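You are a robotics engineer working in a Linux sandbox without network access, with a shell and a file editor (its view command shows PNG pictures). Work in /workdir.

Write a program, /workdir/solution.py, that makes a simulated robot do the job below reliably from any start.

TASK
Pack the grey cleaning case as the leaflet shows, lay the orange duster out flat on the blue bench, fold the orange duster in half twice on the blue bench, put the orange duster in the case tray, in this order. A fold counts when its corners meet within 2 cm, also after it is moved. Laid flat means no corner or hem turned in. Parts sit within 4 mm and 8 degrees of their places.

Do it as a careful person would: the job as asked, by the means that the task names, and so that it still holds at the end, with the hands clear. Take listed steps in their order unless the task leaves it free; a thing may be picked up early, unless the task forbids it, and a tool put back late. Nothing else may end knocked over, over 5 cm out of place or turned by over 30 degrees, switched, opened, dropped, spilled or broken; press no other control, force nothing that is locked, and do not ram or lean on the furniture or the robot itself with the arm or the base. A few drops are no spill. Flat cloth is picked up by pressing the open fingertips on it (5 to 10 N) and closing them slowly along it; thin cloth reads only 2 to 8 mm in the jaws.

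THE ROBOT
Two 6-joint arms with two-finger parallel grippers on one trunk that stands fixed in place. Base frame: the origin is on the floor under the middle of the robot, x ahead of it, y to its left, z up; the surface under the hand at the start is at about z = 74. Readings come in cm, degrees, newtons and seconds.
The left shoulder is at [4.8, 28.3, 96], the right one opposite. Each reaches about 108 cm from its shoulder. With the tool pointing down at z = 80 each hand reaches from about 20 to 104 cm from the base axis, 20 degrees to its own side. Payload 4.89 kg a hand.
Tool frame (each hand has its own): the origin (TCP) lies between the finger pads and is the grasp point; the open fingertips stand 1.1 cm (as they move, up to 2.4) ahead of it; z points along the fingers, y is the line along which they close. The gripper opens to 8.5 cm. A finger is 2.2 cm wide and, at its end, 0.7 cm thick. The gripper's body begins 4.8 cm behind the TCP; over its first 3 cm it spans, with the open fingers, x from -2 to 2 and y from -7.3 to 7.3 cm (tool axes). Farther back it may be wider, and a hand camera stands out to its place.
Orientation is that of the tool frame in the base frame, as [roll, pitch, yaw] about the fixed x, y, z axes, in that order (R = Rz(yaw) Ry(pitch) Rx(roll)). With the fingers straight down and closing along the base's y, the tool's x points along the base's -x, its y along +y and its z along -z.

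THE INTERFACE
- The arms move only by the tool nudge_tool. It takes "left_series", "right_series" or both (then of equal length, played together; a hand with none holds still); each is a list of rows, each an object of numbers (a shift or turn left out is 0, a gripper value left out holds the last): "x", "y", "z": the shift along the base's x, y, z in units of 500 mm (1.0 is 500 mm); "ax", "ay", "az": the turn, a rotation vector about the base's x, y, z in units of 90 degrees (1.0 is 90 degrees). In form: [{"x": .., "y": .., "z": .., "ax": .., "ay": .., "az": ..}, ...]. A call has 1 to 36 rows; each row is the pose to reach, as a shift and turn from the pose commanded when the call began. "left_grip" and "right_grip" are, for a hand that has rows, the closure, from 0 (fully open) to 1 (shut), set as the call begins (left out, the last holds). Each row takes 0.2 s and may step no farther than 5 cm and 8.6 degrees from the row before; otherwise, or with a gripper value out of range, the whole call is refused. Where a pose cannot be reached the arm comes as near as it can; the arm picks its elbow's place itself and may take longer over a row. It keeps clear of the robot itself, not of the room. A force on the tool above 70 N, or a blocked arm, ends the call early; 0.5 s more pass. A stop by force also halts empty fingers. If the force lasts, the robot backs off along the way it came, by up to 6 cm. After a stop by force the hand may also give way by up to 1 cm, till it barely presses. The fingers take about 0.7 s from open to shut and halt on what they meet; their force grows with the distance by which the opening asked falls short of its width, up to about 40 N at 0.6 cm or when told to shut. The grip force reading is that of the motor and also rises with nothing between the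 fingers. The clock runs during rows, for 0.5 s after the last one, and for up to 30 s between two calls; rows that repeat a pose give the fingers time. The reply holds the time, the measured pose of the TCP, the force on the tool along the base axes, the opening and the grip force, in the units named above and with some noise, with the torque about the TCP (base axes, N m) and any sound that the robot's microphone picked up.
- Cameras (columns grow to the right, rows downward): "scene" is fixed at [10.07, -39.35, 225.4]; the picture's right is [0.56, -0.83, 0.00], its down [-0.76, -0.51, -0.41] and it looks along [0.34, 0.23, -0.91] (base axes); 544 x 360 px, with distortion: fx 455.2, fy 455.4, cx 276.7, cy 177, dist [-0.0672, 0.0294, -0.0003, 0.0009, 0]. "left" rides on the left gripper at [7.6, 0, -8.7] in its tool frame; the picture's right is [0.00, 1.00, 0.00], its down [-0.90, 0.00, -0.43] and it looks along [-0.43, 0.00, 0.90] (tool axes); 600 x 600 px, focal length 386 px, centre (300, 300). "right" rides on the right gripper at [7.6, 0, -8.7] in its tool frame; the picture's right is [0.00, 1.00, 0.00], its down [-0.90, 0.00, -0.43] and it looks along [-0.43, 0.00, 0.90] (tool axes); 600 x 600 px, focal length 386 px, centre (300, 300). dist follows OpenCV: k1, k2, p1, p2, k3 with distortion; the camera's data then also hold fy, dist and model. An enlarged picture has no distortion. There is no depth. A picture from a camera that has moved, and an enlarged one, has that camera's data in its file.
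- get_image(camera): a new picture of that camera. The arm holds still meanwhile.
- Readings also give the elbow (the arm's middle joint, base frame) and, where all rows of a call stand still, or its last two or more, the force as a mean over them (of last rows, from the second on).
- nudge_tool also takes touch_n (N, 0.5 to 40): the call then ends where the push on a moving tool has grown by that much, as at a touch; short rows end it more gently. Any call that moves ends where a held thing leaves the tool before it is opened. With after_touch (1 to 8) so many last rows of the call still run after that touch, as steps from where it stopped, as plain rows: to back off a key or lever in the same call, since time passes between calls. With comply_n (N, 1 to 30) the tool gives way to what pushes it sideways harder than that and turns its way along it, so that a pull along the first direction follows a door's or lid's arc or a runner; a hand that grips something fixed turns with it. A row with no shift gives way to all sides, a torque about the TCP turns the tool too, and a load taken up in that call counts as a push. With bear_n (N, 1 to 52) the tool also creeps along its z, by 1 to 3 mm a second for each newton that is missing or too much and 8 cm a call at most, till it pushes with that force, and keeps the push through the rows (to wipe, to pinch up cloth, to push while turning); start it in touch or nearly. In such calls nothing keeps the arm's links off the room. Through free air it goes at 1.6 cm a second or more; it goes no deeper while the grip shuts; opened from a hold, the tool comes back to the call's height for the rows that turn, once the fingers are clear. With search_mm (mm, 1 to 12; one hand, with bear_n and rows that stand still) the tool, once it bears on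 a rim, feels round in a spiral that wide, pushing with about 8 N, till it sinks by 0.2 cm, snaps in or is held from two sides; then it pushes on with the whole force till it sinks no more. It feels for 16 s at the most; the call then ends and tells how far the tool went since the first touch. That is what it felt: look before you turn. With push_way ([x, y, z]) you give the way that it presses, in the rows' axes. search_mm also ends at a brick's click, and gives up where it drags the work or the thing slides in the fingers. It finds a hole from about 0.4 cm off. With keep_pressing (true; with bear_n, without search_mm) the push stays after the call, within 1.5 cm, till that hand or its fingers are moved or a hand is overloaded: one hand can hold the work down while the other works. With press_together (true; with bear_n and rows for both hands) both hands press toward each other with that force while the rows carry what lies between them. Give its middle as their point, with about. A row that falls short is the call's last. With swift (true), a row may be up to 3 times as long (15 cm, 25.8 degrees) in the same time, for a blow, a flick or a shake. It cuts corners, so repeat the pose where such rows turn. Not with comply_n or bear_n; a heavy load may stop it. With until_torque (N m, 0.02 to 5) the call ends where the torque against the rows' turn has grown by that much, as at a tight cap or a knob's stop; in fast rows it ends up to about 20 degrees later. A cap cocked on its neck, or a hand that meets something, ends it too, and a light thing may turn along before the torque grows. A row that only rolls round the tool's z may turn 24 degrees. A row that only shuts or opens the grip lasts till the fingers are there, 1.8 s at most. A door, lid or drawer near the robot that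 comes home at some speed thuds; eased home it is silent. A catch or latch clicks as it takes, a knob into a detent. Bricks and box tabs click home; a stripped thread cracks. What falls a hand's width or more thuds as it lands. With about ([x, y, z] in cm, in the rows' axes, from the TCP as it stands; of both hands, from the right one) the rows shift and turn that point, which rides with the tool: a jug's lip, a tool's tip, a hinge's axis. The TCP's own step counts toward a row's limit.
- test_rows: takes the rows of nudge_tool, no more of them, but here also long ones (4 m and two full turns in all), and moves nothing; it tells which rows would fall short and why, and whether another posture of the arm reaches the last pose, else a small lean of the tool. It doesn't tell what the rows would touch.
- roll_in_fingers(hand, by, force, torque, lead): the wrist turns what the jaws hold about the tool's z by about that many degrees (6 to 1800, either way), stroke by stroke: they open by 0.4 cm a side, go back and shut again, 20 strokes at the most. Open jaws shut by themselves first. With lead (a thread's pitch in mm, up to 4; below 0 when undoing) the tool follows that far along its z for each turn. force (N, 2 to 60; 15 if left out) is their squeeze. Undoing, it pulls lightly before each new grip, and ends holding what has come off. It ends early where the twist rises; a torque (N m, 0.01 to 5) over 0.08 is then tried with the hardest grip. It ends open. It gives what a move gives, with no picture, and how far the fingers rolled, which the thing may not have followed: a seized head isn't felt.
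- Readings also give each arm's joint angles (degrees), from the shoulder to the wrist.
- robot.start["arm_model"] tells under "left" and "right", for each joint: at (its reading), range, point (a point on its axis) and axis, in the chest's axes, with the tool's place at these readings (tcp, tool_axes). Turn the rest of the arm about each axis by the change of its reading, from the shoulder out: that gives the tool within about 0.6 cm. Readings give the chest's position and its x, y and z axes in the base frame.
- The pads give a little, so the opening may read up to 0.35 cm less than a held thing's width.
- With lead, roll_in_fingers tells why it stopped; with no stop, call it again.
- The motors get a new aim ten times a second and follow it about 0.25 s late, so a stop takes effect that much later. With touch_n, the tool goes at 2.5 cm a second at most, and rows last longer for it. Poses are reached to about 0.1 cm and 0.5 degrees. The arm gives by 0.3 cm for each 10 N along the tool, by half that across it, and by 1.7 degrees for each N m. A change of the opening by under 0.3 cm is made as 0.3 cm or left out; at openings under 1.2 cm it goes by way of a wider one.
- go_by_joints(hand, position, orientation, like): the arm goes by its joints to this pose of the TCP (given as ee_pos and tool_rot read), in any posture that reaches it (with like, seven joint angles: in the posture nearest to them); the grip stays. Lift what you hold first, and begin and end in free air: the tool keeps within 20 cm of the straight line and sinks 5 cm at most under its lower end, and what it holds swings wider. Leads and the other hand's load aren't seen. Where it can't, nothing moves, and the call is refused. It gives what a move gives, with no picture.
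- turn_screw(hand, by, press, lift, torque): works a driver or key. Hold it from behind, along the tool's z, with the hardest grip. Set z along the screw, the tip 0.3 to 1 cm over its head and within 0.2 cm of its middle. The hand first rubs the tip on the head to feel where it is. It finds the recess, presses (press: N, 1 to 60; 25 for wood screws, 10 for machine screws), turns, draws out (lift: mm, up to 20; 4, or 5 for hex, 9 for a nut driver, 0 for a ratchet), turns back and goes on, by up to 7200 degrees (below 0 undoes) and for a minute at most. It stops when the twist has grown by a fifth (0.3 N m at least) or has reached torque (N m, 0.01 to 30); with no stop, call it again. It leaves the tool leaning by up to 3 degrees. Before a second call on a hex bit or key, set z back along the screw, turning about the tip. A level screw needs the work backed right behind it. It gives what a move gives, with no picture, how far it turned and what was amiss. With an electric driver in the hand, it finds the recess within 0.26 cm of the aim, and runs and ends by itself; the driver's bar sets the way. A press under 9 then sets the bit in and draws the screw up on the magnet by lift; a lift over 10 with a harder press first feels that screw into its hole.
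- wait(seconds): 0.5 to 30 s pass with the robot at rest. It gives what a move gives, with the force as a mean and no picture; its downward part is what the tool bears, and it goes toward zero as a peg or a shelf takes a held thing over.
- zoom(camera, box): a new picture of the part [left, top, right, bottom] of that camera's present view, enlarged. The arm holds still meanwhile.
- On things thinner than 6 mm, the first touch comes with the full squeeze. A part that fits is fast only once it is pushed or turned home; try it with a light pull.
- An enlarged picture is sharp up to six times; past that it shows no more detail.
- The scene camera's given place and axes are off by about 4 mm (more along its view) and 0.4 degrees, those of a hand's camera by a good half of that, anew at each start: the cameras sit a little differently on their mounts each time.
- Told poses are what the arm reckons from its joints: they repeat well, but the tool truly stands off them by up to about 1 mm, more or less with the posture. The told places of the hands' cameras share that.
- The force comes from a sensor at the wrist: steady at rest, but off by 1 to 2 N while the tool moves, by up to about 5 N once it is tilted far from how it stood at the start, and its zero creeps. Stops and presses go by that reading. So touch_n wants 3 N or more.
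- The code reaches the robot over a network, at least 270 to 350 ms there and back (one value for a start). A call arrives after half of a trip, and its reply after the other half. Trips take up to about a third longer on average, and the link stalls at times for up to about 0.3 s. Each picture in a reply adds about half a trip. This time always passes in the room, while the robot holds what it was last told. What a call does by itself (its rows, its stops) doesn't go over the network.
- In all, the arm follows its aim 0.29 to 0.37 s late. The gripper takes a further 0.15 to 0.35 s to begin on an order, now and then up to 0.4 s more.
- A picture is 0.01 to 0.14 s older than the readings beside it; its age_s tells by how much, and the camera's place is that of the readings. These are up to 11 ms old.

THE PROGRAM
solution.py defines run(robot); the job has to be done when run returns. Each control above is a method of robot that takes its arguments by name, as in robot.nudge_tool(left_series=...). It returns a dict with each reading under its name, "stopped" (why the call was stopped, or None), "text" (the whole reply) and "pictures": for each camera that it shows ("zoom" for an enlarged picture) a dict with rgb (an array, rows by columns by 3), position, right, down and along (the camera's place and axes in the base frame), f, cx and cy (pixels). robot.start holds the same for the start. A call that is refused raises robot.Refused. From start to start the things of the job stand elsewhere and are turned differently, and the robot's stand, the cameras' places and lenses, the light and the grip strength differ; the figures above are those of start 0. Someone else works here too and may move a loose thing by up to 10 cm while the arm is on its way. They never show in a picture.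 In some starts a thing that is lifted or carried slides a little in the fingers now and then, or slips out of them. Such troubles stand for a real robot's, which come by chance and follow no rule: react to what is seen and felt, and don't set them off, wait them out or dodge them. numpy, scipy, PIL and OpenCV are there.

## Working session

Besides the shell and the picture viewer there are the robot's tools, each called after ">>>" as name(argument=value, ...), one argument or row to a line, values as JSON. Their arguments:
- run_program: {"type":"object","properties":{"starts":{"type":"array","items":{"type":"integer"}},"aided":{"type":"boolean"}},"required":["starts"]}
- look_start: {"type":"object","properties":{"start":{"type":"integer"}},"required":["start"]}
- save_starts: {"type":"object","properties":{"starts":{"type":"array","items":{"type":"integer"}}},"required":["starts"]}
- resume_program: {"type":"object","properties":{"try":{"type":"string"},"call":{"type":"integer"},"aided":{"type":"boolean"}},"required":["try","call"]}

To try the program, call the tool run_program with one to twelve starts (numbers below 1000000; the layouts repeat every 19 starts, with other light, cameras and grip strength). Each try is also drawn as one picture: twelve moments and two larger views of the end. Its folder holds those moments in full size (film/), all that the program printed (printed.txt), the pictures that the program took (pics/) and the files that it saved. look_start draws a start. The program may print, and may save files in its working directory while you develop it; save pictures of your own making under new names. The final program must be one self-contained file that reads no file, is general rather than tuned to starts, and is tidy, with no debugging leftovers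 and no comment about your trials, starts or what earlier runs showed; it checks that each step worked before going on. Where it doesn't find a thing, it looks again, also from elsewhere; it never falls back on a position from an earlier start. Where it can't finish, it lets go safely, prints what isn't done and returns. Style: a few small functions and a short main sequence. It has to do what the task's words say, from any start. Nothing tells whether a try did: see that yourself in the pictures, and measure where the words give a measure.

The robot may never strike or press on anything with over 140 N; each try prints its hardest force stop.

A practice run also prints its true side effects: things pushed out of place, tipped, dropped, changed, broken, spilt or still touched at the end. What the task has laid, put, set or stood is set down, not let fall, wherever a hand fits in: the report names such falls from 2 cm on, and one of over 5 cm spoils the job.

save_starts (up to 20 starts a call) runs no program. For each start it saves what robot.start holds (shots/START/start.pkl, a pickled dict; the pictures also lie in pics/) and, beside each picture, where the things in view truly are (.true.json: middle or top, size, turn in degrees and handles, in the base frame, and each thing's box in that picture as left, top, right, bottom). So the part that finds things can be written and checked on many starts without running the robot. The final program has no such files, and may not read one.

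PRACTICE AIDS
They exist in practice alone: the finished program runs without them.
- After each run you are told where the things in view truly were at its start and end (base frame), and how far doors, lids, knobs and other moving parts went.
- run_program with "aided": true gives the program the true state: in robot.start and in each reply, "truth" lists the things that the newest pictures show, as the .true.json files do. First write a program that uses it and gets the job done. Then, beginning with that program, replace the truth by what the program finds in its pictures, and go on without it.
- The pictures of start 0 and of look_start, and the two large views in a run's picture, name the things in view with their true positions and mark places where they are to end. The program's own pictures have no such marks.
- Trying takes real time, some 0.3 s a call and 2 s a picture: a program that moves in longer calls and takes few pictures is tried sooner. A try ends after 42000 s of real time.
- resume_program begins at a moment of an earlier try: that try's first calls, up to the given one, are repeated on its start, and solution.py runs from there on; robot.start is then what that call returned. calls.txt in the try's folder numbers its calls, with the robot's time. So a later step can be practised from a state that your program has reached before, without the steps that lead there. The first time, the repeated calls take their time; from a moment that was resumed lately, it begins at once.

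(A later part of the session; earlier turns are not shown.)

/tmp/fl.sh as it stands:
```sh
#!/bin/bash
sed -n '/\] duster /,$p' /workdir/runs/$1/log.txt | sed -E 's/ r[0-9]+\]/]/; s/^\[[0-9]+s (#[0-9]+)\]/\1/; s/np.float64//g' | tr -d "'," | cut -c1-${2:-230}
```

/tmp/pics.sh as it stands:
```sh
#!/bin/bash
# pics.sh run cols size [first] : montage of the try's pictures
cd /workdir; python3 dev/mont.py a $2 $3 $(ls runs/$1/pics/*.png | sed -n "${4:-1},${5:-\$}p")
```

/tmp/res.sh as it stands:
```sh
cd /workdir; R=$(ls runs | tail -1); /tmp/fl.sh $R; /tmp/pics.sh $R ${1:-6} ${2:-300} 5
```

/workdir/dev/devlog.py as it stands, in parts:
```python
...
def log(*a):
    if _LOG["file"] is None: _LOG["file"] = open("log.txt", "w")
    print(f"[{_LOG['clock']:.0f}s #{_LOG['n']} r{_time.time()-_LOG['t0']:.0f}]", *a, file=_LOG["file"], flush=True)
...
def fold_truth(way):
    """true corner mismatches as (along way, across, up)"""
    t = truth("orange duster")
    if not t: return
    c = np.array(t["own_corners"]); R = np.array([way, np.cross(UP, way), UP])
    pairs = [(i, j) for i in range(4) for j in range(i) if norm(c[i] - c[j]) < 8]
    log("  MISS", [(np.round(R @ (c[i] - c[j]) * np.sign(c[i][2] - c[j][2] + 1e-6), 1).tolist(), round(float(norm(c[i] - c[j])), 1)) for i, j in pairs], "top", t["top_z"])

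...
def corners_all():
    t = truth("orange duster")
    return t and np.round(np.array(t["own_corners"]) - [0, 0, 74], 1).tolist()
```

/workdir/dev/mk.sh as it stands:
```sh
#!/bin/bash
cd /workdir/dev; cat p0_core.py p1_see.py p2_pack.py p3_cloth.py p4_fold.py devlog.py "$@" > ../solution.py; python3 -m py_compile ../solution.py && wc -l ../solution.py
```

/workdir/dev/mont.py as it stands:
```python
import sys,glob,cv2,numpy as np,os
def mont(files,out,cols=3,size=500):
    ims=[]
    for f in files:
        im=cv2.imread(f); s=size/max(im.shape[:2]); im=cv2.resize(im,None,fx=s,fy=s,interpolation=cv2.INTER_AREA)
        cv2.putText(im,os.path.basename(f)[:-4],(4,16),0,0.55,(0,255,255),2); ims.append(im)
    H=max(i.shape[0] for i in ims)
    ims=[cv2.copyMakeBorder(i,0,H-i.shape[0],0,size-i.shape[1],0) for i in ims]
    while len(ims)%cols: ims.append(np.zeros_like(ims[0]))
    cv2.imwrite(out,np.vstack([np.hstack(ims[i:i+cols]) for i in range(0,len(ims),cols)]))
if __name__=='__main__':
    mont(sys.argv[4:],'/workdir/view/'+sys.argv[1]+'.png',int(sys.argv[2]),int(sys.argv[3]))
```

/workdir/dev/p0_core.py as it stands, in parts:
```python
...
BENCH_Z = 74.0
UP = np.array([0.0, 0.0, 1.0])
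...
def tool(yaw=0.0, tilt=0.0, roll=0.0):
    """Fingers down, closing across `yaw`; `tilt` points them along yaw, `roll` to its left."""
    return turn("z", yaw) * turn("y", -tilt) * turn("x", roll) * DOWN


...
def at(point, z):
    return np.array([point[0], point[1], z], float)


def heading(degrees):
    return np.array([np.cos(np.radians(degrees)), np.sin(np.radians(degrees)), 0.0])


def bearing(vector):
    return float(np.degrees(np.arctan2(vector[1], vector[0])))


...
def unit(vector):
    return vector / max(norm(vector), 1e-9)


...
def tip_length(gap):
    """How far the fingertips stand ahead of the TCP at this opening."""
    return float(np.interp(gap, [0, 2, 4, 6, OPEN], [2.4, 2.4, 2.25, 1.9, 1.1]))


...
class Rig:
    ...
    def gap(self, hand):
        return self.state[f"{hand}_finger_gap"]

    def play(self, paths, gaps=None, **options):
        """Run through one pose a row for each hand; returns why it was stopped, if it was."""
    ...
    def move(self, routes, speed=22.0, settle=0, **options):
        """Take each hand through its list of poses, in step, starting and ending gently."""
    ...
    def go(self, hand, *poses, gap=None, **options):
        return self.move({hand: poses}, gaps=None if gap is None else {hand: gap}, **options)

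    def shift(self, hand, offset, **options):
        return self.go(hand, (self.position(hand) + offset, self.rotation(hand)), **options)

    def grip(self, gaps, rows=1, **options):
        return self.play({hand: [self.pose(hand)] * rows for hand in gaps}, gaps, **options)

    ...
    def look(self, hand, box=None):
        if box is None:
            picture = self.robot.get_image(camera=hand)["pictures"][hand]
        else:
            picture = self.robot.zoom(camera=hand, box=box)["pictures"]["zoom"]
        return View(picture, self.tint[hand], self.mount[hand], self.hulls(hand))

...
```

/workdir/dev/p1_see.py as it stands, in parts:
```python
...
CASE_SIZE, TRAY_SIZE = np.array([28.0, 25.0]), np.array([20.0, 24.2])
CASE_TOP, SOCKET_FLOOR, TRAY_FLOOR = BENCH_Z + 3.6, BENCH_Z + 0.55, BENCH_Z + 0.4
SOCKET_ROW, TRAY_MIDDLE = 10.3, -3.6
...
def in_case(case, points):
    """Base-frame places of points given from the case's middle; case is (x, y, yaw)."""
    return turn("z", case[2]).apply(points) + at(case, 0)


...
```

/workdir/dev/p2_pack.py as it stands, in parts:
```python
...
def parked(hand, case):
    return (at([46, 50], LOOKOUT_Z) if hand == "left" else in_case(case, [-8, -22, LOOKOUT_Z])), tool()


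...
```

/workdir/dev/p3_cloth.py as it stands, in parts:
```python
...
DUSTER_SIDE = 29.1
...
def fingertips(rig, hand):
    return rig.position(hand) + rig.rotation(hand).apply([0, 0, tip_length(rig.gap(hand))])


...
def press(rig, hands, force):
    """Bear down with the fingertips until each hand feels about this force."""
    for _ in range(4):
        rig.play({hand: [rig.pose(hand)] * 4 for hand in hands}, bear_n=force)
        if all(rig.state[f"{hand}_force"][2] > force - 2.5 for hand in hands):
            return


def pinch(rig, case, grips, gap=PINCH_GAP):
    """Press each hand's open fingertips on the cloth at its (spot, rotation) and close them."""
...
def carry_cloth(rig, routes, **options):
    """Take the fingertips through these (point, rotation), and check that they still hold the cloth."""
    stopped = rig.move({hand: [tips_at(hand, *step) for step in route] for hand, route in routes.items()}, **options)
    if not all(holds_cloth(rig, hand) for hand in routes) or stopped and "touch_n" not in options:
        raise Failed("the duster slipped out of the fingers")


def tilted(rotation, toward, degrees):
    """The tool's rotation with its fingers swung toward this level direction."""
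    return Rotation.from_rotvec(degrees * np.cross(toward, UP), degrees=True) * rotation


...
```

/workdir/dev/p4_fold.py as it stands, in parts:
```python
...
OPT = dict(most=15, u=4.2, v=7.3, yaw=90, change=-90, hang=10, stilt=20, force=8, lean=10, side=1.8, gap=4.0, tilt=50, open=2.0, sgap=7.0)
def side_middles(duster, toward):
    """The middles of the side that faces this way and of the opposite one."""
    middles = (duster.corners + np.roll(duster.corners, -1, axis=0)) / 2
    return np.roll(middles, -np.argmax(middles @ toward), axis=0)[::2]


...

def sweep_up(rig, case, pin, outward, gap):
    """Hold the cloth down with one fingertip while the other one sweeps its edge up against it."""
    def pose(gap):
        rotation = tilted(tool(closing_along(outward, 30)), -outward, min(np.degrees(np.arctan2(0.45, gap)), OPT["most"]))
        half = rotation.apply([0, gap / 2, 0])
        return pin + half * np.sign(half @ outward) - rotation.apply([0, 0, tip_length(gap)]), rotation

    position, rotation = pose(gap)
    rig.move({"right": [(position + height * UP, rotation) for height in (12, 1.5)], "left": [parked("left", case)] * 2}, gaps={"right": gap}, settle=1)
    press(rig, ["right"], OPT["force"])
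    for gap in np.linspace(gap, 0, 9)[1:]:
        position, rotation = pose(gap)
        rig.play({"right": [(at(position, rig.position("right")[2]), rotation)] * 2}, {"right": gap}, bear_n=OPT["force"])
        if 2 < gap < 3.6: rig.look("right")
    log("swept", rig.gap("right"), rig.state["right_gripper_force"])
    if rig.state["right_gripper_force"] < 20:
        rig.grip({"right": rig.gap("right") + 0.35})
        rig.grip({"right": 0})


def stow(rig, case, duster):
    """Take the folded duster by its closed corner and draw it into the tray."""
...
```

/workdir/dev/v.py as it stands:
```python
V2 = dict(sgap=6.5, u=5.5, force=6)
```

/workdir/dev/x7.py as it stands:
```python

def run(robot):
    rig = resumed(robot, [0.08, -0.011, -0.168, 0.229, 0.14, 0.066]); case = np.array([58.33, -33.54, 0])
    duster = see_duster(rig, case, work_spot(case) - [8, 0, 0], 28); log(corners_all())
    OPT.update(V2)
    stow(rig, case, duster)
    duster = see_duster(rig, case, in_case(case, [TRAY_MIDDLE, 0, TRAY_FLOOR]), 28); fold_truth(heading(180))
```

```bash
cd /workdir/runs; for r in 030 031 032 033; do echo "== $r"; sed -n '/^def stow/,/^# ---- development/p' ${r}_start3/solution.py | head -12; tail -12 ${r}_start3/solution.py | grep -E "V1|V2 =" ; done; cat ../dev/old_clamp.txt | head -120
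```

```text
== 030
def stow(rig, case, duster):
    """Pinch the folded duster up by its middle and set it down in the tray."""
    left, right = side_middles(duster, heading(90))
    across = unit(left - right)
    spot, yaw = right + 8.3 * across - 1.0 * np.cross(across, UP), bearing(across) - 90
    pinch(rig, case, {"right": (spot, tool(yaw))}, OPT["sgap"])
    carry_cloth(rig, {"right": [(spot + 10 * UP, tool(yaw))]}, speed=10, settle=1)
    rig.look("right"); fold_truth(heading(180)); log(rig.gap("right"), corners_from(fingertips(rig, "right")))
    end = in_case(case, [TRAY_MIDDLE - 1, 1, TRAY_FLOOR])
    carry_cloth(rig, {"right": [(end + height * UP, tool(case[2])) for height in (10, 1)]}, speed=14, settle=1)
    rig.look("right"); fold_truth(heading(180))
    press(rig, ["right"], 5)
== 031
def stow(rig, case, duster):
    """Pinch the folded duster up by its middle and set it down in the tray."""
    left, right = side_middles(duster, heading(90))
    across = unit(left - right)
    spot, yaw = right + 8.3 * across - 1.0 * np.cross(across, UP), bearing(across) - 90
    pinch(rig, case, {"right": (spot, tool(yaw))}, OPT["sgap"])
    carry_cloth(rig, {"right": [(spot + 10 * UP, tool(yaw))]}, speed=10, settle=1)
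    rig.look("right"); fold_truth(heading(180)); log(rig.gap("right"), corners_from(fingertips(rig, "right")))
    end = in_case(case, [TRAY_MIDDLE - 1, 1, TRAY_FLOOR])
    carry_cloth(rig, {"right": [(end + height * UP, tool(case[2])) for height in (10, 1)]}, speed=14, settle=1)
    rig.look("right"); fold_truth(heading(180))
    press(rig, ["right"], 5)
    OPT.update(V1)
V1, V2 = dict(gap=6.5, force=8), dict(sgap=7, force=8)
== 032
def stow(rig, case, duster):
    """Pinch the folded duster up and draw it over the tray's left wall into the tray."""
    far, near = side_middles(duster, heading(0))
    yaw, half = bearing(far - near), DUSTER_SIDE / 4
    offset = np.array([half - OPT["u"], OPT["v"] - half, 0])
    spot = far + turn("z", yaw).apply(offset - [half, 0, 0])
    start, change = turn("z", yaw) * tool(OPT["yaw"]), turn("z", OPT["change"] + case[2] - yaw)
    pinch(rig, case, {"right": (spot, start)}, OPT["sgap"])
    rig.look("right"); log(corners_all())
    offset = change.apply(spot - duster.centre) * [1, 1, 0]
    way, hang = unit(offset), OPT["hang"]
    end = in_case(case, [TRAY_MIDDLE, -1, TRAY_FLOOR]) + offset
V2 = dict(sgap=6.5, u=4.2, v=8.3)
== 033
def stow(rig, case, duster):
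    """Pinch the folded duster up and draw it over the tray's left wall into the tray."""
    far, near = side_middles(duster, heading(0))
    yaw, half = bearing(far - near), DUSTER_SIDE / 4
    offset = np.array([half - OPT["u"], OPT["v"] - half, 0])
    spot = far + turn("z", yaw).apply(offset - [half, 0, 0])
    start, change = turn("z", yaw) * tool(OPT["yaw"]), turn("z", OPT["change"] + case[2] - yaw)
    pinch(rig, case, {"right": (spot, start)}, OPT["sgap"])
    rig.look("right"); log(corners_all())
    offset = change.apply(spot - duster.centre) * [1, 1, 0]
    way, hang = unit(offset), OPT["hang"]
    end = in_case(case, [TRAY_MIDDLE, -1, TRAY_FLOOR]) + offset
V2 = dict(sgap=6.5, u=10.4, v=12.2, yaw=-90, change=180, hang=16)


# ---------------------------------------------------------------- folding

OPT = dict(lean=5, gap=3.0, depth=2.0, side=1.5, tilt=2, land=1.7, give=1.0, arc=0.8, stretch=0.2, drop=0.9, tip=0, open=4.0)


def tilted(rotation, toward, degrees):
    """The tool's rotation with its fingers swung toward this level direction."""
    return Rotation.from_rotvec(degrees * np.cross(toward, UP), degrees=True) * rotation


def edge_of(duster, toward):
    """The ends of the duster's edge that faces this way, the left hand's first, and the edge's outward direction."""
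    ends = sorted(duster.corners[np.argsort(-duster.corners @ toward)[:2]], key=lambda corner: -corner @ heading(45))
    outward = unit(np.cross(ends[0] - ends[1], UP))
    return np.array(ends), outward * np.sign(outward @ toward)


def facing(hand, across, limit=-200):
    """The rotation for an end of an edge: closing across the edge, the camera away from the other hand."""
    yaw = tool_angles(hand, tool(bearing(-SIDE[hand] * across)))[0]
    return tool(max(yaw, limit), OPT["lean"])


def lower_corner(rig, hand, direction):
    """The duster's farthest point on the bench in this direction, as the hand's camera shows it."""
    view = rig.look(hand)
    rows, columns = np.nonzero(largest(cv2.morphologyEx((view.colours == ORANGE).astype(np.uint8), cv2.MORPH_OPEN, np.ones((3, 3)))))
    points = view.on_level(np.stack([columns, rows], axis=1), BENCH_Z + 0.2)
    return points[np.argmax(points @ direction)]


def clamp(rig, duster, toward, limit=-200):
    """Take the duster's edge by both ends: one fingertip presses on it, the other sweeps it up."""
    ends, outward = edge_of(duster, toward)
    across, gap, routes = unit(ends[0] - ends[1]), OPT["gap"], {}
    for hand, end in zip(HANDS, ends):
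        line = end - OPT["side"] * SIDE[hand] * across
        offsets = duster.outline - line
        edge = line + np.max(offsets[(abs(offsets @ across) < 0.8) & (abs(offsets @ outward) < 4)] @ outward) * outward
        rotation = tilted(facing(hand, across, limit), -outward, OPT["tilt"])
        spot = at(edge - (OPT["depth"] - gap / 2) * outward, BENCH_Z + 0.2) - rotation.apply([0, 0, tip_length(gap)])
        routes[hand] = [(spot + height * UP + aside * SIDE[hand] * across, rotation) for height, aside in ((22, 8), (8, 0), (1, 0))]
    rig.move(routes, gaps=dict.fromkeys(HANDS, gap), settle=1)
    log("short", [np.round(rig.position(h) - routes[h][-1][0], 1).tolist() for h in HANDS])
    press(rig, HANDS, 8)
    rig.play({hand: [(rig.position(hand) - OPT["give"] * gap / 2 * outward, rig.rotation(hand))] * 3 for hand in HANDS},
             dict.fromkeys(HANDS, 0), bear_n=8)
    weak = [hand for hand in HANDS if rig.state[f"{hand}_gripper_force"] < 20 and holds_cloth(rig, hand)]
    if weak:
        rig.grip({hand: rig.gap(hand) + 0.35 for hand in weak})
        rig.grip(dict.fromkeys(weak, 0))
    log("clamped", [(rig.gap(h), rig.state[h + "_gripper_force"], h in weak) for h in HANDS], [np.round(fingertips(rig, h), 1).tolist() for h in HANDS])
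    for h in HANDS: rig.look(h, [200, 230, 400, 430])
    cloth_truth()
    return ends, outward


def fold(rig, duster, toward):
    """Lay the edge that faces this way on the opposite one."""
    ends, outward = clamp(rig, duster, toward)
    goals, _ = edge_of(duster, -toward)
    starts = np.array([fingertips(rig, hand) for hand in HANDS])
    width = norm(starts[0] - starts[1]) + OPT["stretch"]

    def held_at(corners, height):
        across = unit(corners[0] - corners[1])
        centre = at(corners.mean(axis=0), BENCH_Z + height) + OPT["land"] * outward
        return np.array([centre + SIDE[hand] * width / 2 * across for hand in HANDS]), [facing(hand, across, -167) for hand in HANDS]

    finish, rotations = held_at(goals, 0)
    arc = [(starts + finish) / 2 + (starts - finish) / 2 * np.cos(angle) + OPT["arc"] * norm(starts - finish).mean() / 2 * np.sin(angle) * UP
           for angle in np.radians([25, 55, 90, 120, 140])]
    carry_cloth(rig, {hand: [(points[index], rotations[index]) for points in arc] for index, hand in enumerate(HANDS)}, speed=12, settle=1)
    across = unit(goals[0] - goals[1])
    seen = np.array([lower_corner(rig, hand, SIDE[hand] * across - outward) for hand in HANDS])
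    log("lower corners moved", np.round(seen - goals, 1)[:, :2].tolist(), "width", round(width, 1), round(norm(seen[0] - seen[1]), 1), [(rig.gap(h), rig.state[h + "_force"][:2]) for h in HANDS]); cloth_truth()
    finish, rotations = held_at(seen, OPT["drop"])
    carry_cloth(rig, {hand: [(finish[index] + 0.7 * outward + 2 * UP, rotations[index]), (finish[index], tilted(rotations[index], outward, OPT["tip"]))] for index, hand in enumerate(HANDS)}, speed=8, settle=1)
    cloth_truth()
    let_go(rig, HANDS, OPT["open"])
    rig.look("left"); rig.look("right"); fold_truth(-outward)
    rig.move({hand: [(rig.position(hand) + 8 * UP + 8 * SIDE[hand] * across, rig.rotation(hand))] for hand in HANDS})


def stow(rig, case, duster, toward):
    """Take the folded duster by its open edge and lay it in the tray."""
    ends, outward = clamp(rig, duster, toward, -167)
    width = norm(fingertips(rig, "left") - fingertips(rig, "right"))
    way, across = heading(case[2] + 180), heading(case[2] + 90)
    end = in_case(case, [TRAY_MIDDLE - 5.3, 2, TRAY_FLOOR])
    lifted = {hand: [(fingertips(rig, hand) - back * outward + height * UP, rig.rotation(hand)) for back, height in ((5, 8), (12, 17), (12, 21))] for hand in HANDS}
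    carry_cloth(rig, lifted, speed=14)
    start = np.mean([route[-1][0] for route in lifted.values()], axis=0)
    first = unit(lifted["left"][-1][0] - lifted["right"][-1][0])
    steps = [(start + share * (end - 13.5 * way + 20 * UP - start), heading(bearing(first) + min(share * 2, 1) * (bearing(across) - bearing(first)))) for share in (0.125, 0.25, 0.375, 0.5, 1)]
    steps += [(end - back * way + height * UP, across) for back, height in ((13.5, 13.5), (1.5, 3), (0, 1.2))]
    carry_cloth(rig, {hand: [(point + SIDE[hand] * width / 2 * line, facing(hand, line)) for point, line in steps] for hand in HANDS}, speed=14, settle=1)
    log("laid", [np.round(fingertips(rig, h), 1).tolist() for h in HANDS], [rig.gap(h) for h in HANDS]); cloth_truth()
    let_go(rig, HANDS, OPT["open"])
    rig.look("left"); rig.look("right"); fold_truth(way)
```

View /workdir/runs/034_start3/film.png

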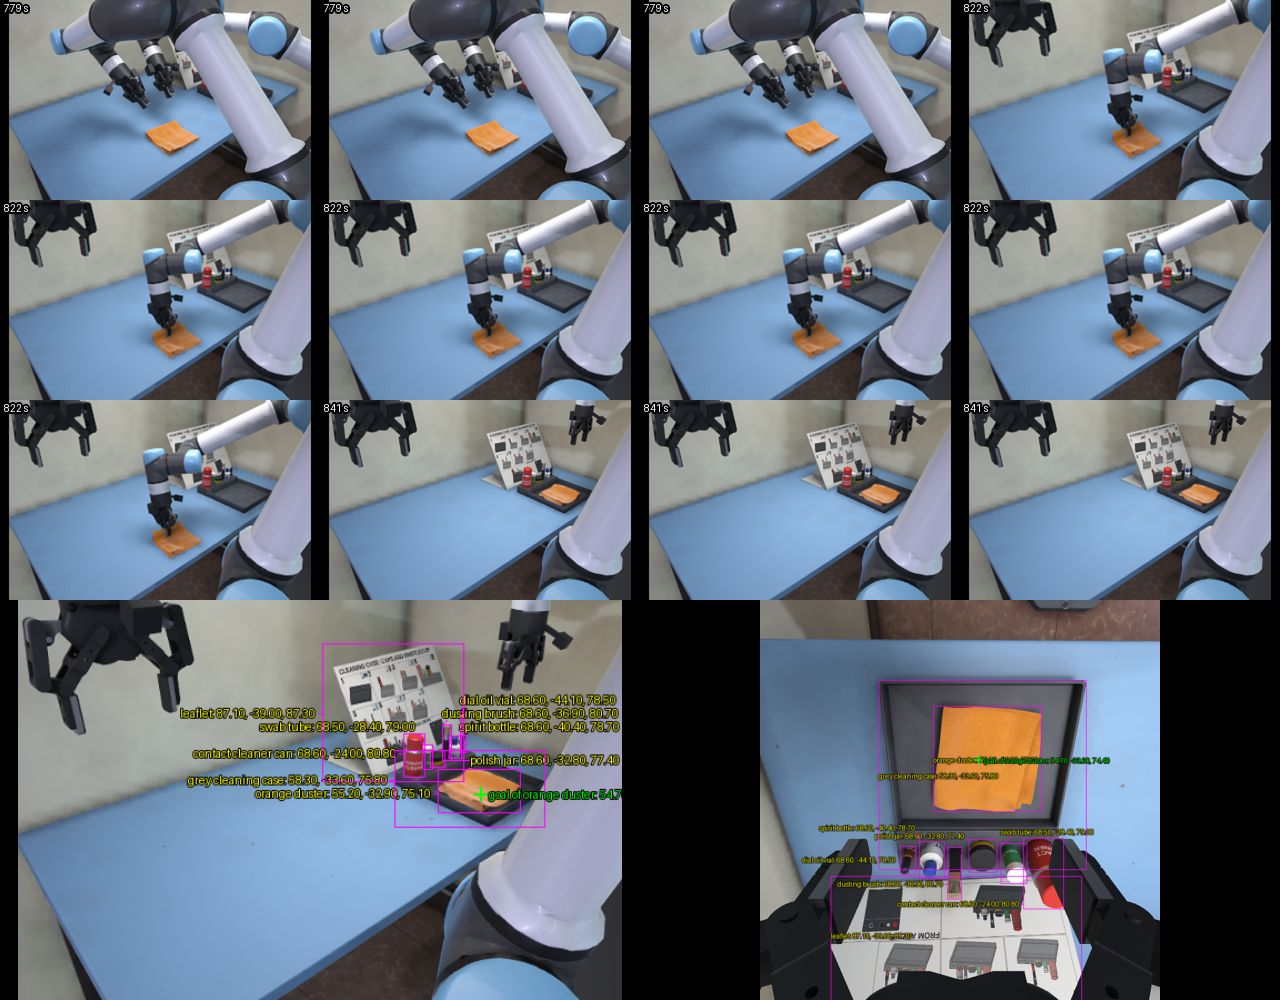

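```bash
cd /workdir/dev; cp p4_fold.py old_p4b.txt; python3 - <<'E'
s=open('p4_fold.py').read()
i=s.index('def sweep_up')
s=s[:i]+'''def stow(rig, case, duster):
    """Pinch the folded duster at its last crease and draw it over the tray's left wall into the tray."""
    far, near = side_middles(duster, heading(0))
    outward = unit(far - near)
    spot, yaw = far - OPT["u"] * outward, bearing(outward)
    pinch(rig, case, {"right": (spot, tool(yaw))}, OPT["sgap"])
    rig.look("right"); log(rig.gap("right"), corners_all()); fold_truth(heading(180))
    way = heading(case[2] - 90)
    end = in_case(case, [TRAY_MIDDLE, 0, TRAY_FLOOR]) + (DUSTER_SIDE / 4 - OPT["u"] + 1) * way
    wall = in_case(case, [TRAY_MIDDLE, CASE_SIZE[1] / 2, CASE_TOP + 1.5])
    upright = tool(bearing(way))
    route = [(spot + 2 * outward + 2 * UP, tool(yaw)), (spot + 5 * outward + 5 * way + 2 * UP, tool(yaw - 45)),
             (at(wall - 14 * way + [3, 0, 0], spot[2] + 3), upright), (wall - 5 * way, upright)]
    carry_cloth(rig, {"right": route}, speed=10, settle=1)
    rig.look("right"); fold_truth(heading(90)); log(rig.gap("right"))
    carry_cloth(rig, {"right": [(wall + 4 * way, upright), (end + 1.5 * UP, upright)]}, speed=10, settle=1)
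    rig.look("right"); fold_truth(heading(90))
    press(rig, ["right"], 3)
    rig.grip({"right": OPT["sgap"]}, rows=3, bear_n=3)
    rig.shift("right", 10 * UP)
'''
open('p4_fold.py','w').write(s)
E
echo 'V2 = dict(sgap=5, u=1.2, force=8)' > v.py; ./mk.sh x7.py v.py
```

```text
1438 ../solution.py
```

>>> resume_program(
  try="031_start3",
  call=308,
  aided=true,
)

```text
start 3: the program ran to its end; ended at 823 s after 19 calls; force stops 0; side effects: none; picture: runs/038_start3/film.png
truly, at the start (base frame, cm): contact cleaner can middle [49.1, 33.6, 80.2], turned -89.0 degrees; swab tube middle [44.9, 0.9, 78.4], turned 133.0 degrees; polish jar middle [57.0, 7.4, 76.7], turned 74.0 degrees; dusting brush middle [56.8, 24.8, 74.8], turned -117.0 degrees; spirit bottle middle [50.3, 40.6, 78.1], turned 8.0 degrees; dial oil vial middle [51.6, 16.1, 77.9], turned -91.0 degrees; orange duster middle [69.6, 23.5, 76.1], its own corners [[65.3, 21.3, 74.1], [71.4, 15.5, 74.1], [63.8, 23.5, 74.7], [72.0, 34.8, 74.1]], 23% lying open; blue bench top [74.8, -3.5, 74.0], turned -90.0 degrees; case tray top [54.7, -34.0, 74.4], turned -90.0 degrees; grey cleaning case middle [58.3, -34.0, 75.8], turned -90.0 degrees; leaflet middle [87.1, -39.0, 87.3], turned -87.0 degrees
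truly, at the end (base frame, cm): contact cleaner can middle [68.6, -24.0, 80.8], turned 57.0 degrees; swab tube middle [68.5, -28.4, 79.0], turned 123.0 degrees; polish jar middle [68.6, -32.8, 77.4], turned 76.0 degrees; dusting brush middle [68.6, -36.9, 80.7], turned -90.0 degrees; spirit bottle middle [68.6, -40.5, 78.7], turned 8.0 degrees; dial oil vial middle [68.6, -44.1, 78.5], turned 79.0 degrees; orange duster middle [55.1, -34.6, 75.5], its own corners [[62.6, -29.5, 74.7], [62.8, -29.8, 74.5], [62.7, -28.2, 74.5], [60.2, -29.0, 74.5]], 22% lying open; blue bench top [74.8, -3.5, 74.0], turned -90.0 degrees; case tray top [54.7, -33.6, 74.4], turned -90.0 degrees; grey cleaning case middle [58.3, -33.6, 75.8], turned -90.0 degrees; leaflet middle [87.1, -39.0, 87.3], turned -87.0 degrees
```

```bash
/tmp/res.sh 5 320
```

```text
#5 duster 214 sides [14.7 13.2 14.7 15.1] [19.7 21. ] (open 0.25 z [1.7 0.4 0.5 0.1] 2.7)
#5 [[45.7 20.8 1.7] [46.4 19.7 0.4] [45.7 21.4 0.5] [46.3 21.4 0.1]]
#8 pinched {right: ([58.8 13.7] 0.96 29.3 False)}
#9 0.96 [[47.2 20.9 0.6] [47.0 20.8 0.4] [46.3 21.0 0.2] [47.0 21.0 0.1]]
#9   MISS [([-0.2 -0.1 0.2] 0.3) ([-0.9 0.1 0.4] 1.0) ([-0.7 0.2 0.2] 0.8) ([-0.2 0.1 0.5] 0.5) ([-0.0 0.2 0.3] 0.4) ([0.7 0.0 0.1] 0.7)] top 77.2
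#11   MISS [([0.1 0.1 0.2] 0.2) ([-0.6 0.4 0.4] 0.8) ([-0.7 0.3 0.2] 0.8) ([0.2 0.2 0.5] 0.6) ([0.1 0.1 0.3] 0.3) ([0.8 -0.2 0.1] 0.8)] top 81.1
#11 0.6
#13   MISS [([0.1 0.1 0.2] 0.2) ([-1.5 0.1 0.2] 1.5) ([1.6 0.0 0.0] 1.6) ([-0.8 -2.4 0.2] 2.5) ([0.9 2.5 0.0] 2.7) ([-0.7 2.5 0.0] 2.6)] top 78.7
#19 duster 198 sides [12.9 12.  13.1 14.5] [18.4 18.6] (open 0.22 z [0.7 0.5 0.5 0.5] 4.2)
#19   MISS [([0.2 -0.3 0.2] 0.4) ([0.1 1.3 0.2] 1.3) ([0.1 -1.6 0.0] 1.6) ([-2.4 0.5 0.2] 2.5) ([2.6 -0.8 0.0] 2.7) ([2.5 0.8 0.0] 2.6)] top 78.2
```

View /workdir/view/a.png

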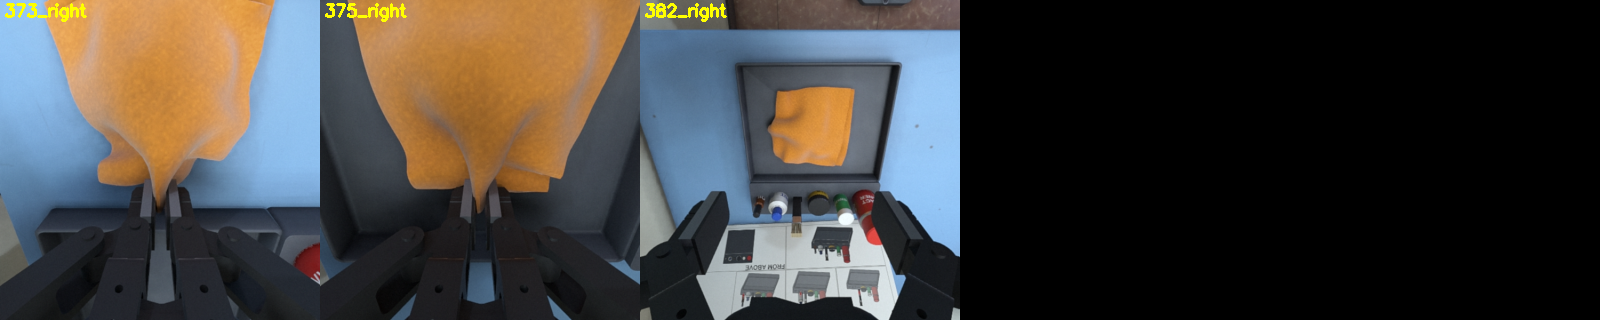

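```bash
cd /workdir/runs; sed -n '/^def sweep_up/,/^# ---- development/p' 034_start3/solution.py; tail -3 034_start3/solution.py; grep -n "^OPT" 034_start3/solution.py; /tmp/pics.sh 034_start3 5 320 4
```

```text
def sweep_up(rig, case, pin, outward, gap):
    """Hold the cloth down with one fingertip while the other one sweeps its edge up against it."""
    def pose(gap):
        rotation = tilted(tool(bearing(outward) + 90), -outward, min(np.degrees(np.arctan2(0.45, gap)), OPT["most"]))
        half = rotation.apply([0, gap / 2, 0])
        return pin + half * np.sign(half @ outward) - rotation.apply([0, 0, tip_length(gap)]), rotation

    position, rotation = pose(gap)
    rig.move({"right": [(position + height * UP, rotation) for height in (12, 1.5)], "left": [parked("left", case)] * 2}, gaps={"right": gap}, settle=1)
    press(rig, ["right"], OPT["force"])
    for gap in np.linspace(gap, 0, 9)[1:]:
        position, rotation = pose(gap)
        rig.play({"right": [(at(position, rig.position("right")[2]), rotation)] * 2}, {"right": gap}, bear_n=OPT["force"])
        if 2 < gap < 3.6: rig.look("right")
    log("swept", rig.gap("right"), rig.state["right_gripper_force"])
    if rig.state["right_gripper_force"] < 20:
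        rig.grip({"right": rig.gap("right") + 0.35})
        rig.grip({"right": 0})


def stow(rig, case, duster):
    """Take the folded duster by its last crease and draw it over the tray's left wall into the tray."""
    far, near = side_middles(duster, heading(0))
    outward = unit(far - near)
    spot = far - OPT["u"] * outward + OPT["v"] * np.cross(UP, outward)
    sweep_up(rig, case, spot + 0.3 * UP, outward, OPT["sgap"])
    start = rig.rotation("right")
    rig.look("right"); log(rig.gap("right"), corners_all())
    way, hang = heading(case[2] - 90), DUSTER_SIDE / 2 - OPT["u"]
    end = in_case(case, [TRAY_MIDDLE + OPT["v"], 6 - hang, TRAY_FLOOR])
    before = in_case(case, [TRAY_MIDDLE + OPT["v"], 15.5, CASE_TOP + 3])
    route = [(spot + hang * UP - 0.4 * hang * outward, start), (before + hang * UP, tool(case[2]))]
    carry_cloth(rig, {"right": route}, speed=14, settle=1)
    rig.look("right"); fold_truth(heading(180)); log(rig.gap("right"))
    lean = tilted(tool(case[2]), -way, OPT["stilt"])
    carry_cloth(rig, {"right": [(before, tool(case[2])), (at(end - 4 * way, CASE_TOP + 1), lean), (end + 1.5 * UP, lean)]}, speed=10, settle=1)
    rig.look("right"); fold_truth(heading(180))
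    OPT["open"] = 3.5
    lay_down(rig, ["right"])

# ---- development only
    stow(rig, case, duster)
    duster = see_duster(rig, case, in_case(case, [TRAY_MIDDLE, 0, TRAY_FLOOR]), 28); fold_truth(heading(180))
V2 = dict(sgap=7, u=6.0, v=1, force=6, stilt=35)
1308:OPT = dict(most=15, u=4.2, v=7.3, yaw=90, change=-90, hang=10, stilt=20, force=8, lean=10, side=1.8, gap=4.0, tilt=50, open=2.0, sgap=7.0)
```

View /workdir/view/a.png

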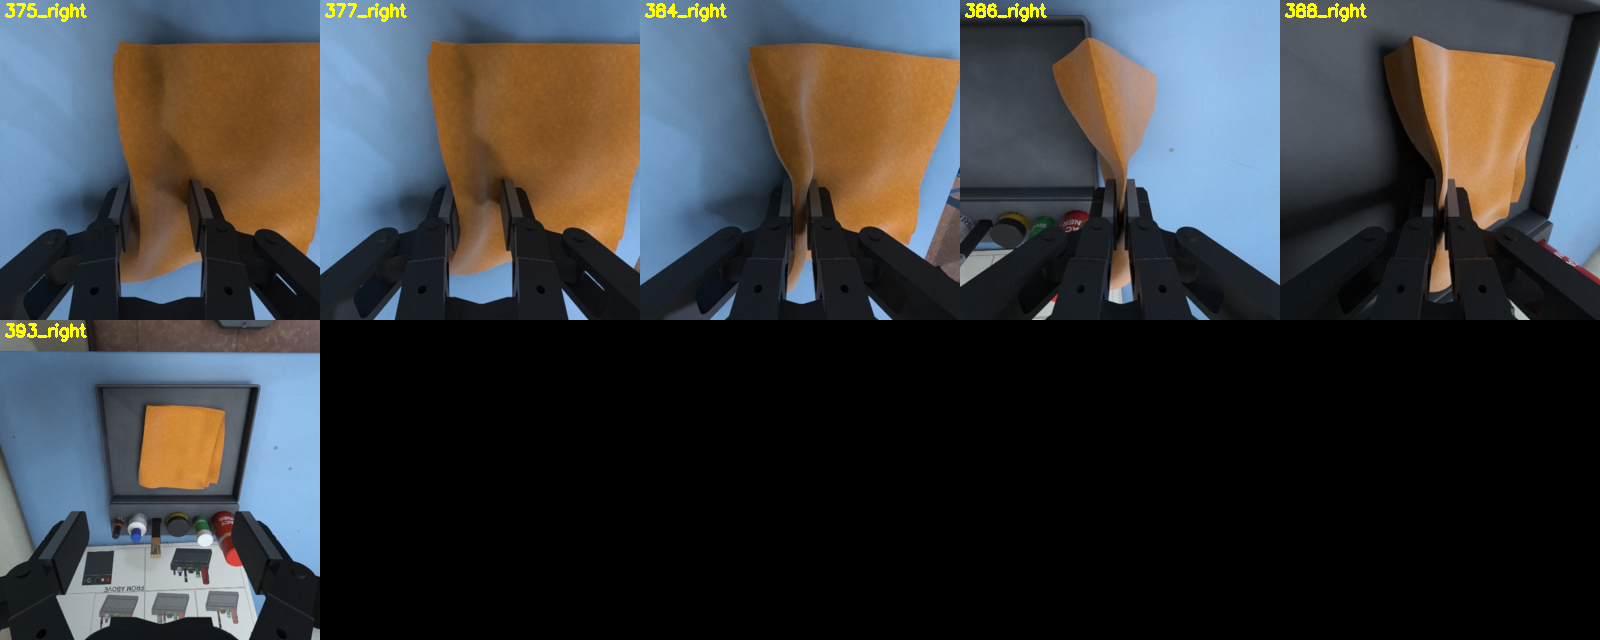

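```bash
cd /workdir/dev; cp p4_fold.py old_along.txt; python3 - <<'E'
s=open('p4_fold.py').read()
i=s.index('def stow')
s=s[:i]+'''def sweep_up(rig, case, pin, outward, gap):
    """Hold the cloth down with one fingertip while the other one sweeps its edge up against it."""
    def pose(gap):
        rotation = tilted(tool(bearing(outward) + 90), -outward, min(np.degrees(np.arctan2(0.35, gap)), OPT["most"]))
        half = rotation.apply([0, gap / 2, 0])
        return pin + half * np.sign(half @ outward) - rotation.apply([0, 0, tip_length(gap)]), rotation

    position, rotation = pose(gap)
    rig.move({"right": [(position + height * UP, rotation) for height in (12, 1.5)], "left": [parked("left", case)] * 2}, gaps={"right": gap}, settle=1)
    press(rig, ["right"], OPT["force"])
    rig.look("right", [150, 150, 450, 450])
    for gap in np.linspace(gap, 0, 6)[1:]:
        position, rotation = pose(gap)
        rig.play({"right": [(at(position, rig.position("right")[2]), rotation)] * 2}, {"right": gap}, bear_n=OPT["force"])
        rig.look("right", [150, 150, 450, 450]); log(rig.gap("right"), np.round(fingertips(rig, "right"), 2))
    log("swept", rig.gap("right"), rig.state["right_gripper_force"])
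    if rig.state["right_gripper_force"] < 20:
        rig.grip({"right": rig.gap("right") + 0.35})
        rig.grip({"right": 0})


def stow(rig, case, duster):
    """Take the folded duster by its last crease and draw it over the tray's left wall into the tray."""
    far, near = side_middles(duster, heading(0))
    outward = unit(far - near)
    line = far + OPT["v"] * np.cross(UP, outward)
    offsets = duster.outline - line
    edge = line + np.max(offsets[(abs(np.cross(offsets, outward)[:, 2]) < 1) & (abs(offsets @ outward) < 4)] @ outward) * outward
    spot = at(edge - OPT["u"] * outward, BENCH_Z + 0.3)
    log("edge", np.round(far, 1), np.round(edge, 1))
    sweep_up(rig, case, spot, outward, OPT["sgap"])
    start = rig.rotation("right")
    rig.look("right"); log(rig.gap("right"), corners_all())
    way, hang = heading(case[2] - 90), DUSTER_SIDE / 2 - 2
    end = in_case(case, [TRAY_MIDDLE + OPT["v"], 7 - hang, TRAY_FLOOR])
    before = in_case(case, [TRAY_MIDDLE + OPT["v"], 15.5, CASE_TOP + 3])
    route = [(spot + hang * UP - 0.4 * hang * outward, start), (before + hang * UP, tool(case[2]))]
    carry_cloth(rig, {"right": route}, speed=14, settle=1)
    rig.look("right"); fold_truth(heading(90)); log(rig.gap("right"))
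    lean = tool(case[2])
    carry_cloth(rig, {"right": [(before, lean), (at(end - 4 * way, CASE_TOP + 1), lean), (end + 1.2 * UP, lean)]}, speed=10, settle=1)
    rig.look("right"); fold_truth(heading(90))
    rig.grip({"right": 5}, rows=2)
    rig.shift("right", 10 * UP)
'''
open('p4_fold.py','w').write(s)
E
echo 'V2 = dict(sgap=4.2, u=2.8, v=1, force=6)' > v.py; ./mk.sh x7.py v.py
```

```text
1462 ../solution.py
```

>>> resume_program(
  try="031_start3",
  call=308,
  aided=true,
)

```text
start 3: the program ran to its end; ended at 830 s after 29 calls; force stops 0; side effects: none; picture: runs/039_start3/film.png
truly, at the start (base frame, cm): contact cleaner can middle [49.1, 33.6, 80.2], turned -89.0 degrees; swab tube middle [44.9, 0.9, 78.4], turned 133.0 degrees; polish jar middle [57.0, 7.4, 76.7], turned 74.0 degrees; dusting brush middle [56.8, 24.8, 74.8], turned -117.0 degrees; spirit bottle middle [50.3, 40.6, 78.1], turned 8.0 degrees; dial oil vial middle [51.6, 16.1, 77.9], turned -91.0 degrees; orange duster middle [69.6, 23.5, 76.1], its own corners [[65.3, 21.3, 74.1], [71.4, 15.5, 74.1], [63.8, 23.5, 74.7], [72.0, 34.8, 74.1]], 23% lying open; blue bench top [74.8, -3.5, 74.0], turned -90.0 degrees; case tray top [54.7, -34.0, 74.4], turned -90.0 degrees; grey cleaning case middle [58.3, -34.0, 75.8], turned -90.0 degrees; leaflet middle [87.1, -39.0, 87.3], turned -87.0 degrees
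truly, at the end (base frame, cm): contact cleaner can middle [68.6, -24.0, 80.8], turned 57.0 degrees; swab tube middle [68.5, -28.4, 79.0], turned 123.0 degrees; polish jar middle [68.6, -32.8, 77.4], turned 76.0 degrees; dusting brush middle [68.6, -36.9, 80.7], turned -90.0 degrees; spirit bottle middle [68.6, -40.5, 78.7], turned 8.0 degrees; dial oil vial middle [68.6, -44.1, 78.5], turned 79.0 degrees; orange duster middle [56.1, -33.2, 74.8], its own corners [[64.5, -27.8, 74.5], [64.6, -28.6, 74.5], [62.0, -25.3, 74.9], [62.6, -27.3, 74.5]], 28% lying open; blue bench top [74.8, -3.5, 74.0], turned -90.0 degrees; case tray top [54.7, -33.6, 74.4], turned -90.0 degrees; grey cleaning case middle [58.3, -33.6, 75.8], turned -90.0 degrees; leaflet middle [87.1, -39.0, 87.3], turned -87.0 degrees
```

```bash
cd /workdir; R=$(ls runs | tail -1); /tmp/fl.sh $R; /tmp/pics.sh $R 6 260 3
```

```text
#5 duster 214 sides [14.6 13.3 14.5 15. ] [19.6 21. ] (open 0.25 z [1.7 0.4 0.5 0.1] 2.7)
#5 [[45.7 20.8 1.7] [46.4 19.7 0.4] [45.7 21.4 0.5] [46.3 21.4 0.1]]
#5 edge [60.1 13.8 74.2] [60.6 14.8 74.2]
#11 3.39 [59.66 14.87 74.13]
#13 2.55 [59.07 14.84 74.16]
#15 1.68 [58.69 14.75 74.21]
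#17 1.08 [58.18 14.79 74.19]
#19 0.84 [57.69 14.81 74.21]
#19 swept 0.84 22.2
#20 0.84 [[45.5 20.8 1.6] [46.0 19.7 0.4] [45.2 21.1 0.5] [45.9 21.2 0.1]]
#22   MISS [([-1.0 1.6 1.0] 2.1) ([0.9 -1.5 2.4] 3.0) ([-0.1 0.1 3.4] 3.4) ([1.6 -1.4 0.3] 2.1) ([0.6 0.2 1.3] 1.4) ([-0.7 -0.1 2.1] 2.2)] top 94.4
#22 0.33
#24   MISS [([-0.8 -0.1 0.0] 0.8) ([2.5 2.5 0.4] 3.6) ([3.3 2.6 0.4] 4.2) ([0.5 1.9 0.0] 2.0) ([1.3 2.0 0.0] 2.4) ([2.0 0.6 0.4] 2.1)] top 77.3
#29 duster 246 sides [13.4 14.  14.1 16.5] [21. 20.] (open 0.28 z [0.5 0.5 0.9 0.5] 2.7)
#29   MISS [([-0.1 0.8 0.0] 0.8) ([2.5 -2.5 0.4] 3.6) ([2.6 -3.3 0.4] 4.2) ([1.9 -0.5 0.0] 2.0) ([2.0 -1.3 0.0] 2.4) ([0.6 -2.0 0.4] 2.1)] top 76.7
```

View /workdir/view/a.png

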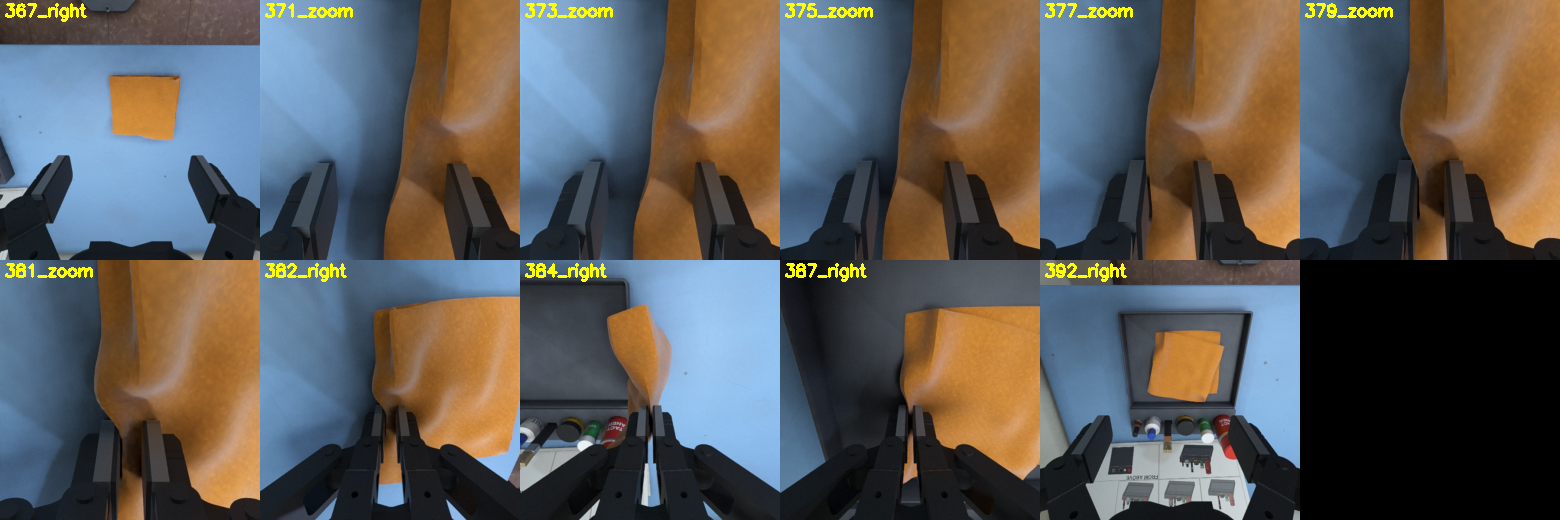

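```bash
cd /workdir/dev; cp p4_fold.py old_sweep2.txt; cp old_along.txt p4_fold.py; python3 - <<'E'
s=open('p4_fold.py').read()
i=s.index('def stow')
s=s[:i]+'''def stow(rig, case, duster):
    """Pinch the folded duster at its last crease and draw it over the tray's left wall into the tray."""
    far, near = side_middles(duster, heading(0))
    outward = unit(far - near)
    spot, yaw = far - OPT["u"] * outward + OPT["v"] * np.cross(UP, outward), bearing(outward)
    pinch(rig, case, {"right": (spot, tool(yaw))}, OPT["sgap"])
    rig.look("right"); log(rig.gap("right"), corners_all())
    way = heading(case[2] - 90)
    end = in_case(case, [TRAY_MIDDLE + OPT["v"], 0, TRAY_FLOOR]) + (DUSTER_SIDE / 4 - OPT["u"] + 1) * way
    wall = in_case(case, [TRAY_MIDDLE + OPT["v"], CASE_SIZE[1] / 2, CASE_TOP + OPT["h"]])
    upright = tool(bearing(way), OPT["stilt"])
    route = [(spot + 2 * outward + 1 * UP, tool(yaw)), (spot + 4 * outward + 5 * way + 1 * UP, tool(yaw - 45)),
             (at(wall - 18 * way, spot[2] + 2), upright), (at(wall - 10 * way, spot[2] + 2), upright), (wall - 4 * way, upright)]
    carry_cloth(rig, {"right": route}, speed=10, settle=1)
    rig.go("left", (at(wall + [8, 20, 0], 88), tool(-110, 25)))
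    for point in (wall - 4 * way, wall + 2 * way, wall + 7 * way, wall + 11 * way - (OPT["h"] - 1.5) * UP, at(end - 2 * way, CASE_TOP), end + 1.5 * UP):
        carry_cloth(rig, {"right": [(point, upright)]}, speed=10, settle=1)
        rig.look("left", [100, 50, 500, 450]); log(rig.gap("right"), corners_all())
    rig.look("right")
    press(rig, ["right"], 5)
    rig.grip({"right": OPT["sgap"] + 1}, rows=3, bear_n=5)
    rig.shift("right", 10 * UP)
'''
open('p4_fold.py','w').write(s)
E
echo 'V2 = dict(sgap=4, u=1.2, force=8, v=0, h=5, stilt=0)' > v.py; ./mk.sh x7.py v.py
```

```text
1440 ../solution.py
```

>>> resume_program(
  try="031_start3",
  call=308,
  aided=true,
)

```text
start 3: the program ran to its end; ended at 844 s after 33 calls; force stops 0; side effects: none; picture: runs/040_start3/film.png
truly, at the start (base frame, cm): contact cleaner can middle [49.1, 33.6, 80.2], turned -89.0 degrees; swab tube middle [44.9, 0.9, 78.4], turned 133.0 degrees; polish jar middle [57.0, 7.4, 76.7], turned 74.0 degrees; dusting brush middle [56.8, 24.8, 74.8], turned -117.0 degrees; spirit bottle middle [50.3, 40.6, 78.1], turned 8.0 degrees; dial oil vial middle [51.6, 16.1, 77.9], turned -91.0 degrees; orange duster middle [69.6, 23.5, 76.1], its own corners [[65.3, 21.3, 74.1], [71.4, 15.5, 74.1], [63.8, 23.5, 74.7], [72.0, 34.8, 74.1]], 23% lying open; blue bench top [74.8, -3.5, 74.0], turned -90.0 degrees; case tray top [54.7, -34.0, 74.4], turned -90.0 degrees; grey cleaning case middle [58.3, -34.0, 75.8], turned -90.0 degrees; leaflet middle [87.1, -39.0, 87.3], turned -87.0 degrees
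truly, at the end (base frame, cm): contact cleaner can middle [68.6, -24.0, 80.8], turned 57.0 degrees; swab tube middle [68.5, -28.4, 79.0], turned 123.0 degrees; polish jar middle [68.6, -32.8, 77.4], turned 76.0 degrees; dusting brush middle [68.6, -36.9, 80.7], turned -90.0 degrees; spirit bottle middle [68.6, -40.4, 78.7], turned 8.0 degrees; dial oil vial middle [68.6, -44.1, 78.5], turned 79.0 degrees; orange duster middle [54.5, -34.0, 75.2], its own corners [[60.4, -29.6, 75.2], [59.9, -27.5, 74.9], [61.6, -26.4, 75.3], [61.8, -26.0, 74.8]], 26% lying open; blue bench top [74.8, -3.5, 74.0], turned -90.0 degrees; case tray top [54.7, -33.6, 74.4], turned -90.0 degrees; grey cleaning case middle [58.3, -33.6, 75.8], turned -90.0 degrees; leaflet middle [87.1, -39.0, 87.3], turned -87.0 degrees
```

```bash
cd /workdir; R=$(ls runs | tail -1); /tmp/fl.sh $R; /tmp/pics.sh $R 5 310 4
```

```text
#5 duster 214 sides [14.7 13.2 14.7 15.1] [19.7 21. ] (open 0.25 z [1.7 0.4 0.5 0.1] 2.7)
#5 [[45.7 20.8 1.7] [46.4 19.7 0.4] [45.7 21.4 0.5] [46.3 21.4 0.1]]
#8 pinched {right: ([58.8 13.7] 0.6 22.8 False)}
#9 0.6 [[48.0 21.0 1.1] [46.7 20.5 0.5] [45.7 21.2 0.3] [46.4 21.3 0.1]]
#13 0.36 [[59.0 -9.1 2.7] [59.3 -7.9 0.5] [61.4 -7.5 0.4] [61.7 -7.0 0.1]]
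#15 0.36 [[58.8 -15.2 2.7] [59.1 -13.9 0.5] [61.2 -13.6 0.5] [61.5 -13.2 0.1]]
#17 0.36 [[59.0 -19.5 3.1] [58.9 -17.8 1.0] [61.1 -16.8 0.8] [61.3 -16.6 0.1]]
#19 0.36 [[60.0 -21.7 3.6] [59.5 -19.7 2.7] [61.3 -18.5 2.4] [61.4 -19.7 0.5]]
#21 0.36 [[60.1 -28.5 1.0] [59.7 -26.1 0.9] [61.5 -25.1 1.2] [61.7 -24.7 0.7]]
#23 0.36 [[60.4 -30.0 1.1] [59.9 -27.6 0.9] [61.6 -26.5 1.3] [61.8 -26.1 0.7]]
#33 duster 229 sides [14.8 14.5 13.9 14.3] [20.  20.6] (open 0.26 z [1.2 0.9 1.3 0.8] 4.4)
#33   MISS [([-0.5 2.1 0.3] 2.2) ([-1.2 -3.2 0.1] 3.4) ([-1.7 -1.1 0.4] 2.1) ([1.4 3.6 0.4] 3.9) ([1.9 1.5 0.1] 2.4) ([0.2 0.4 0.5] 0.7)] top 78.4
```

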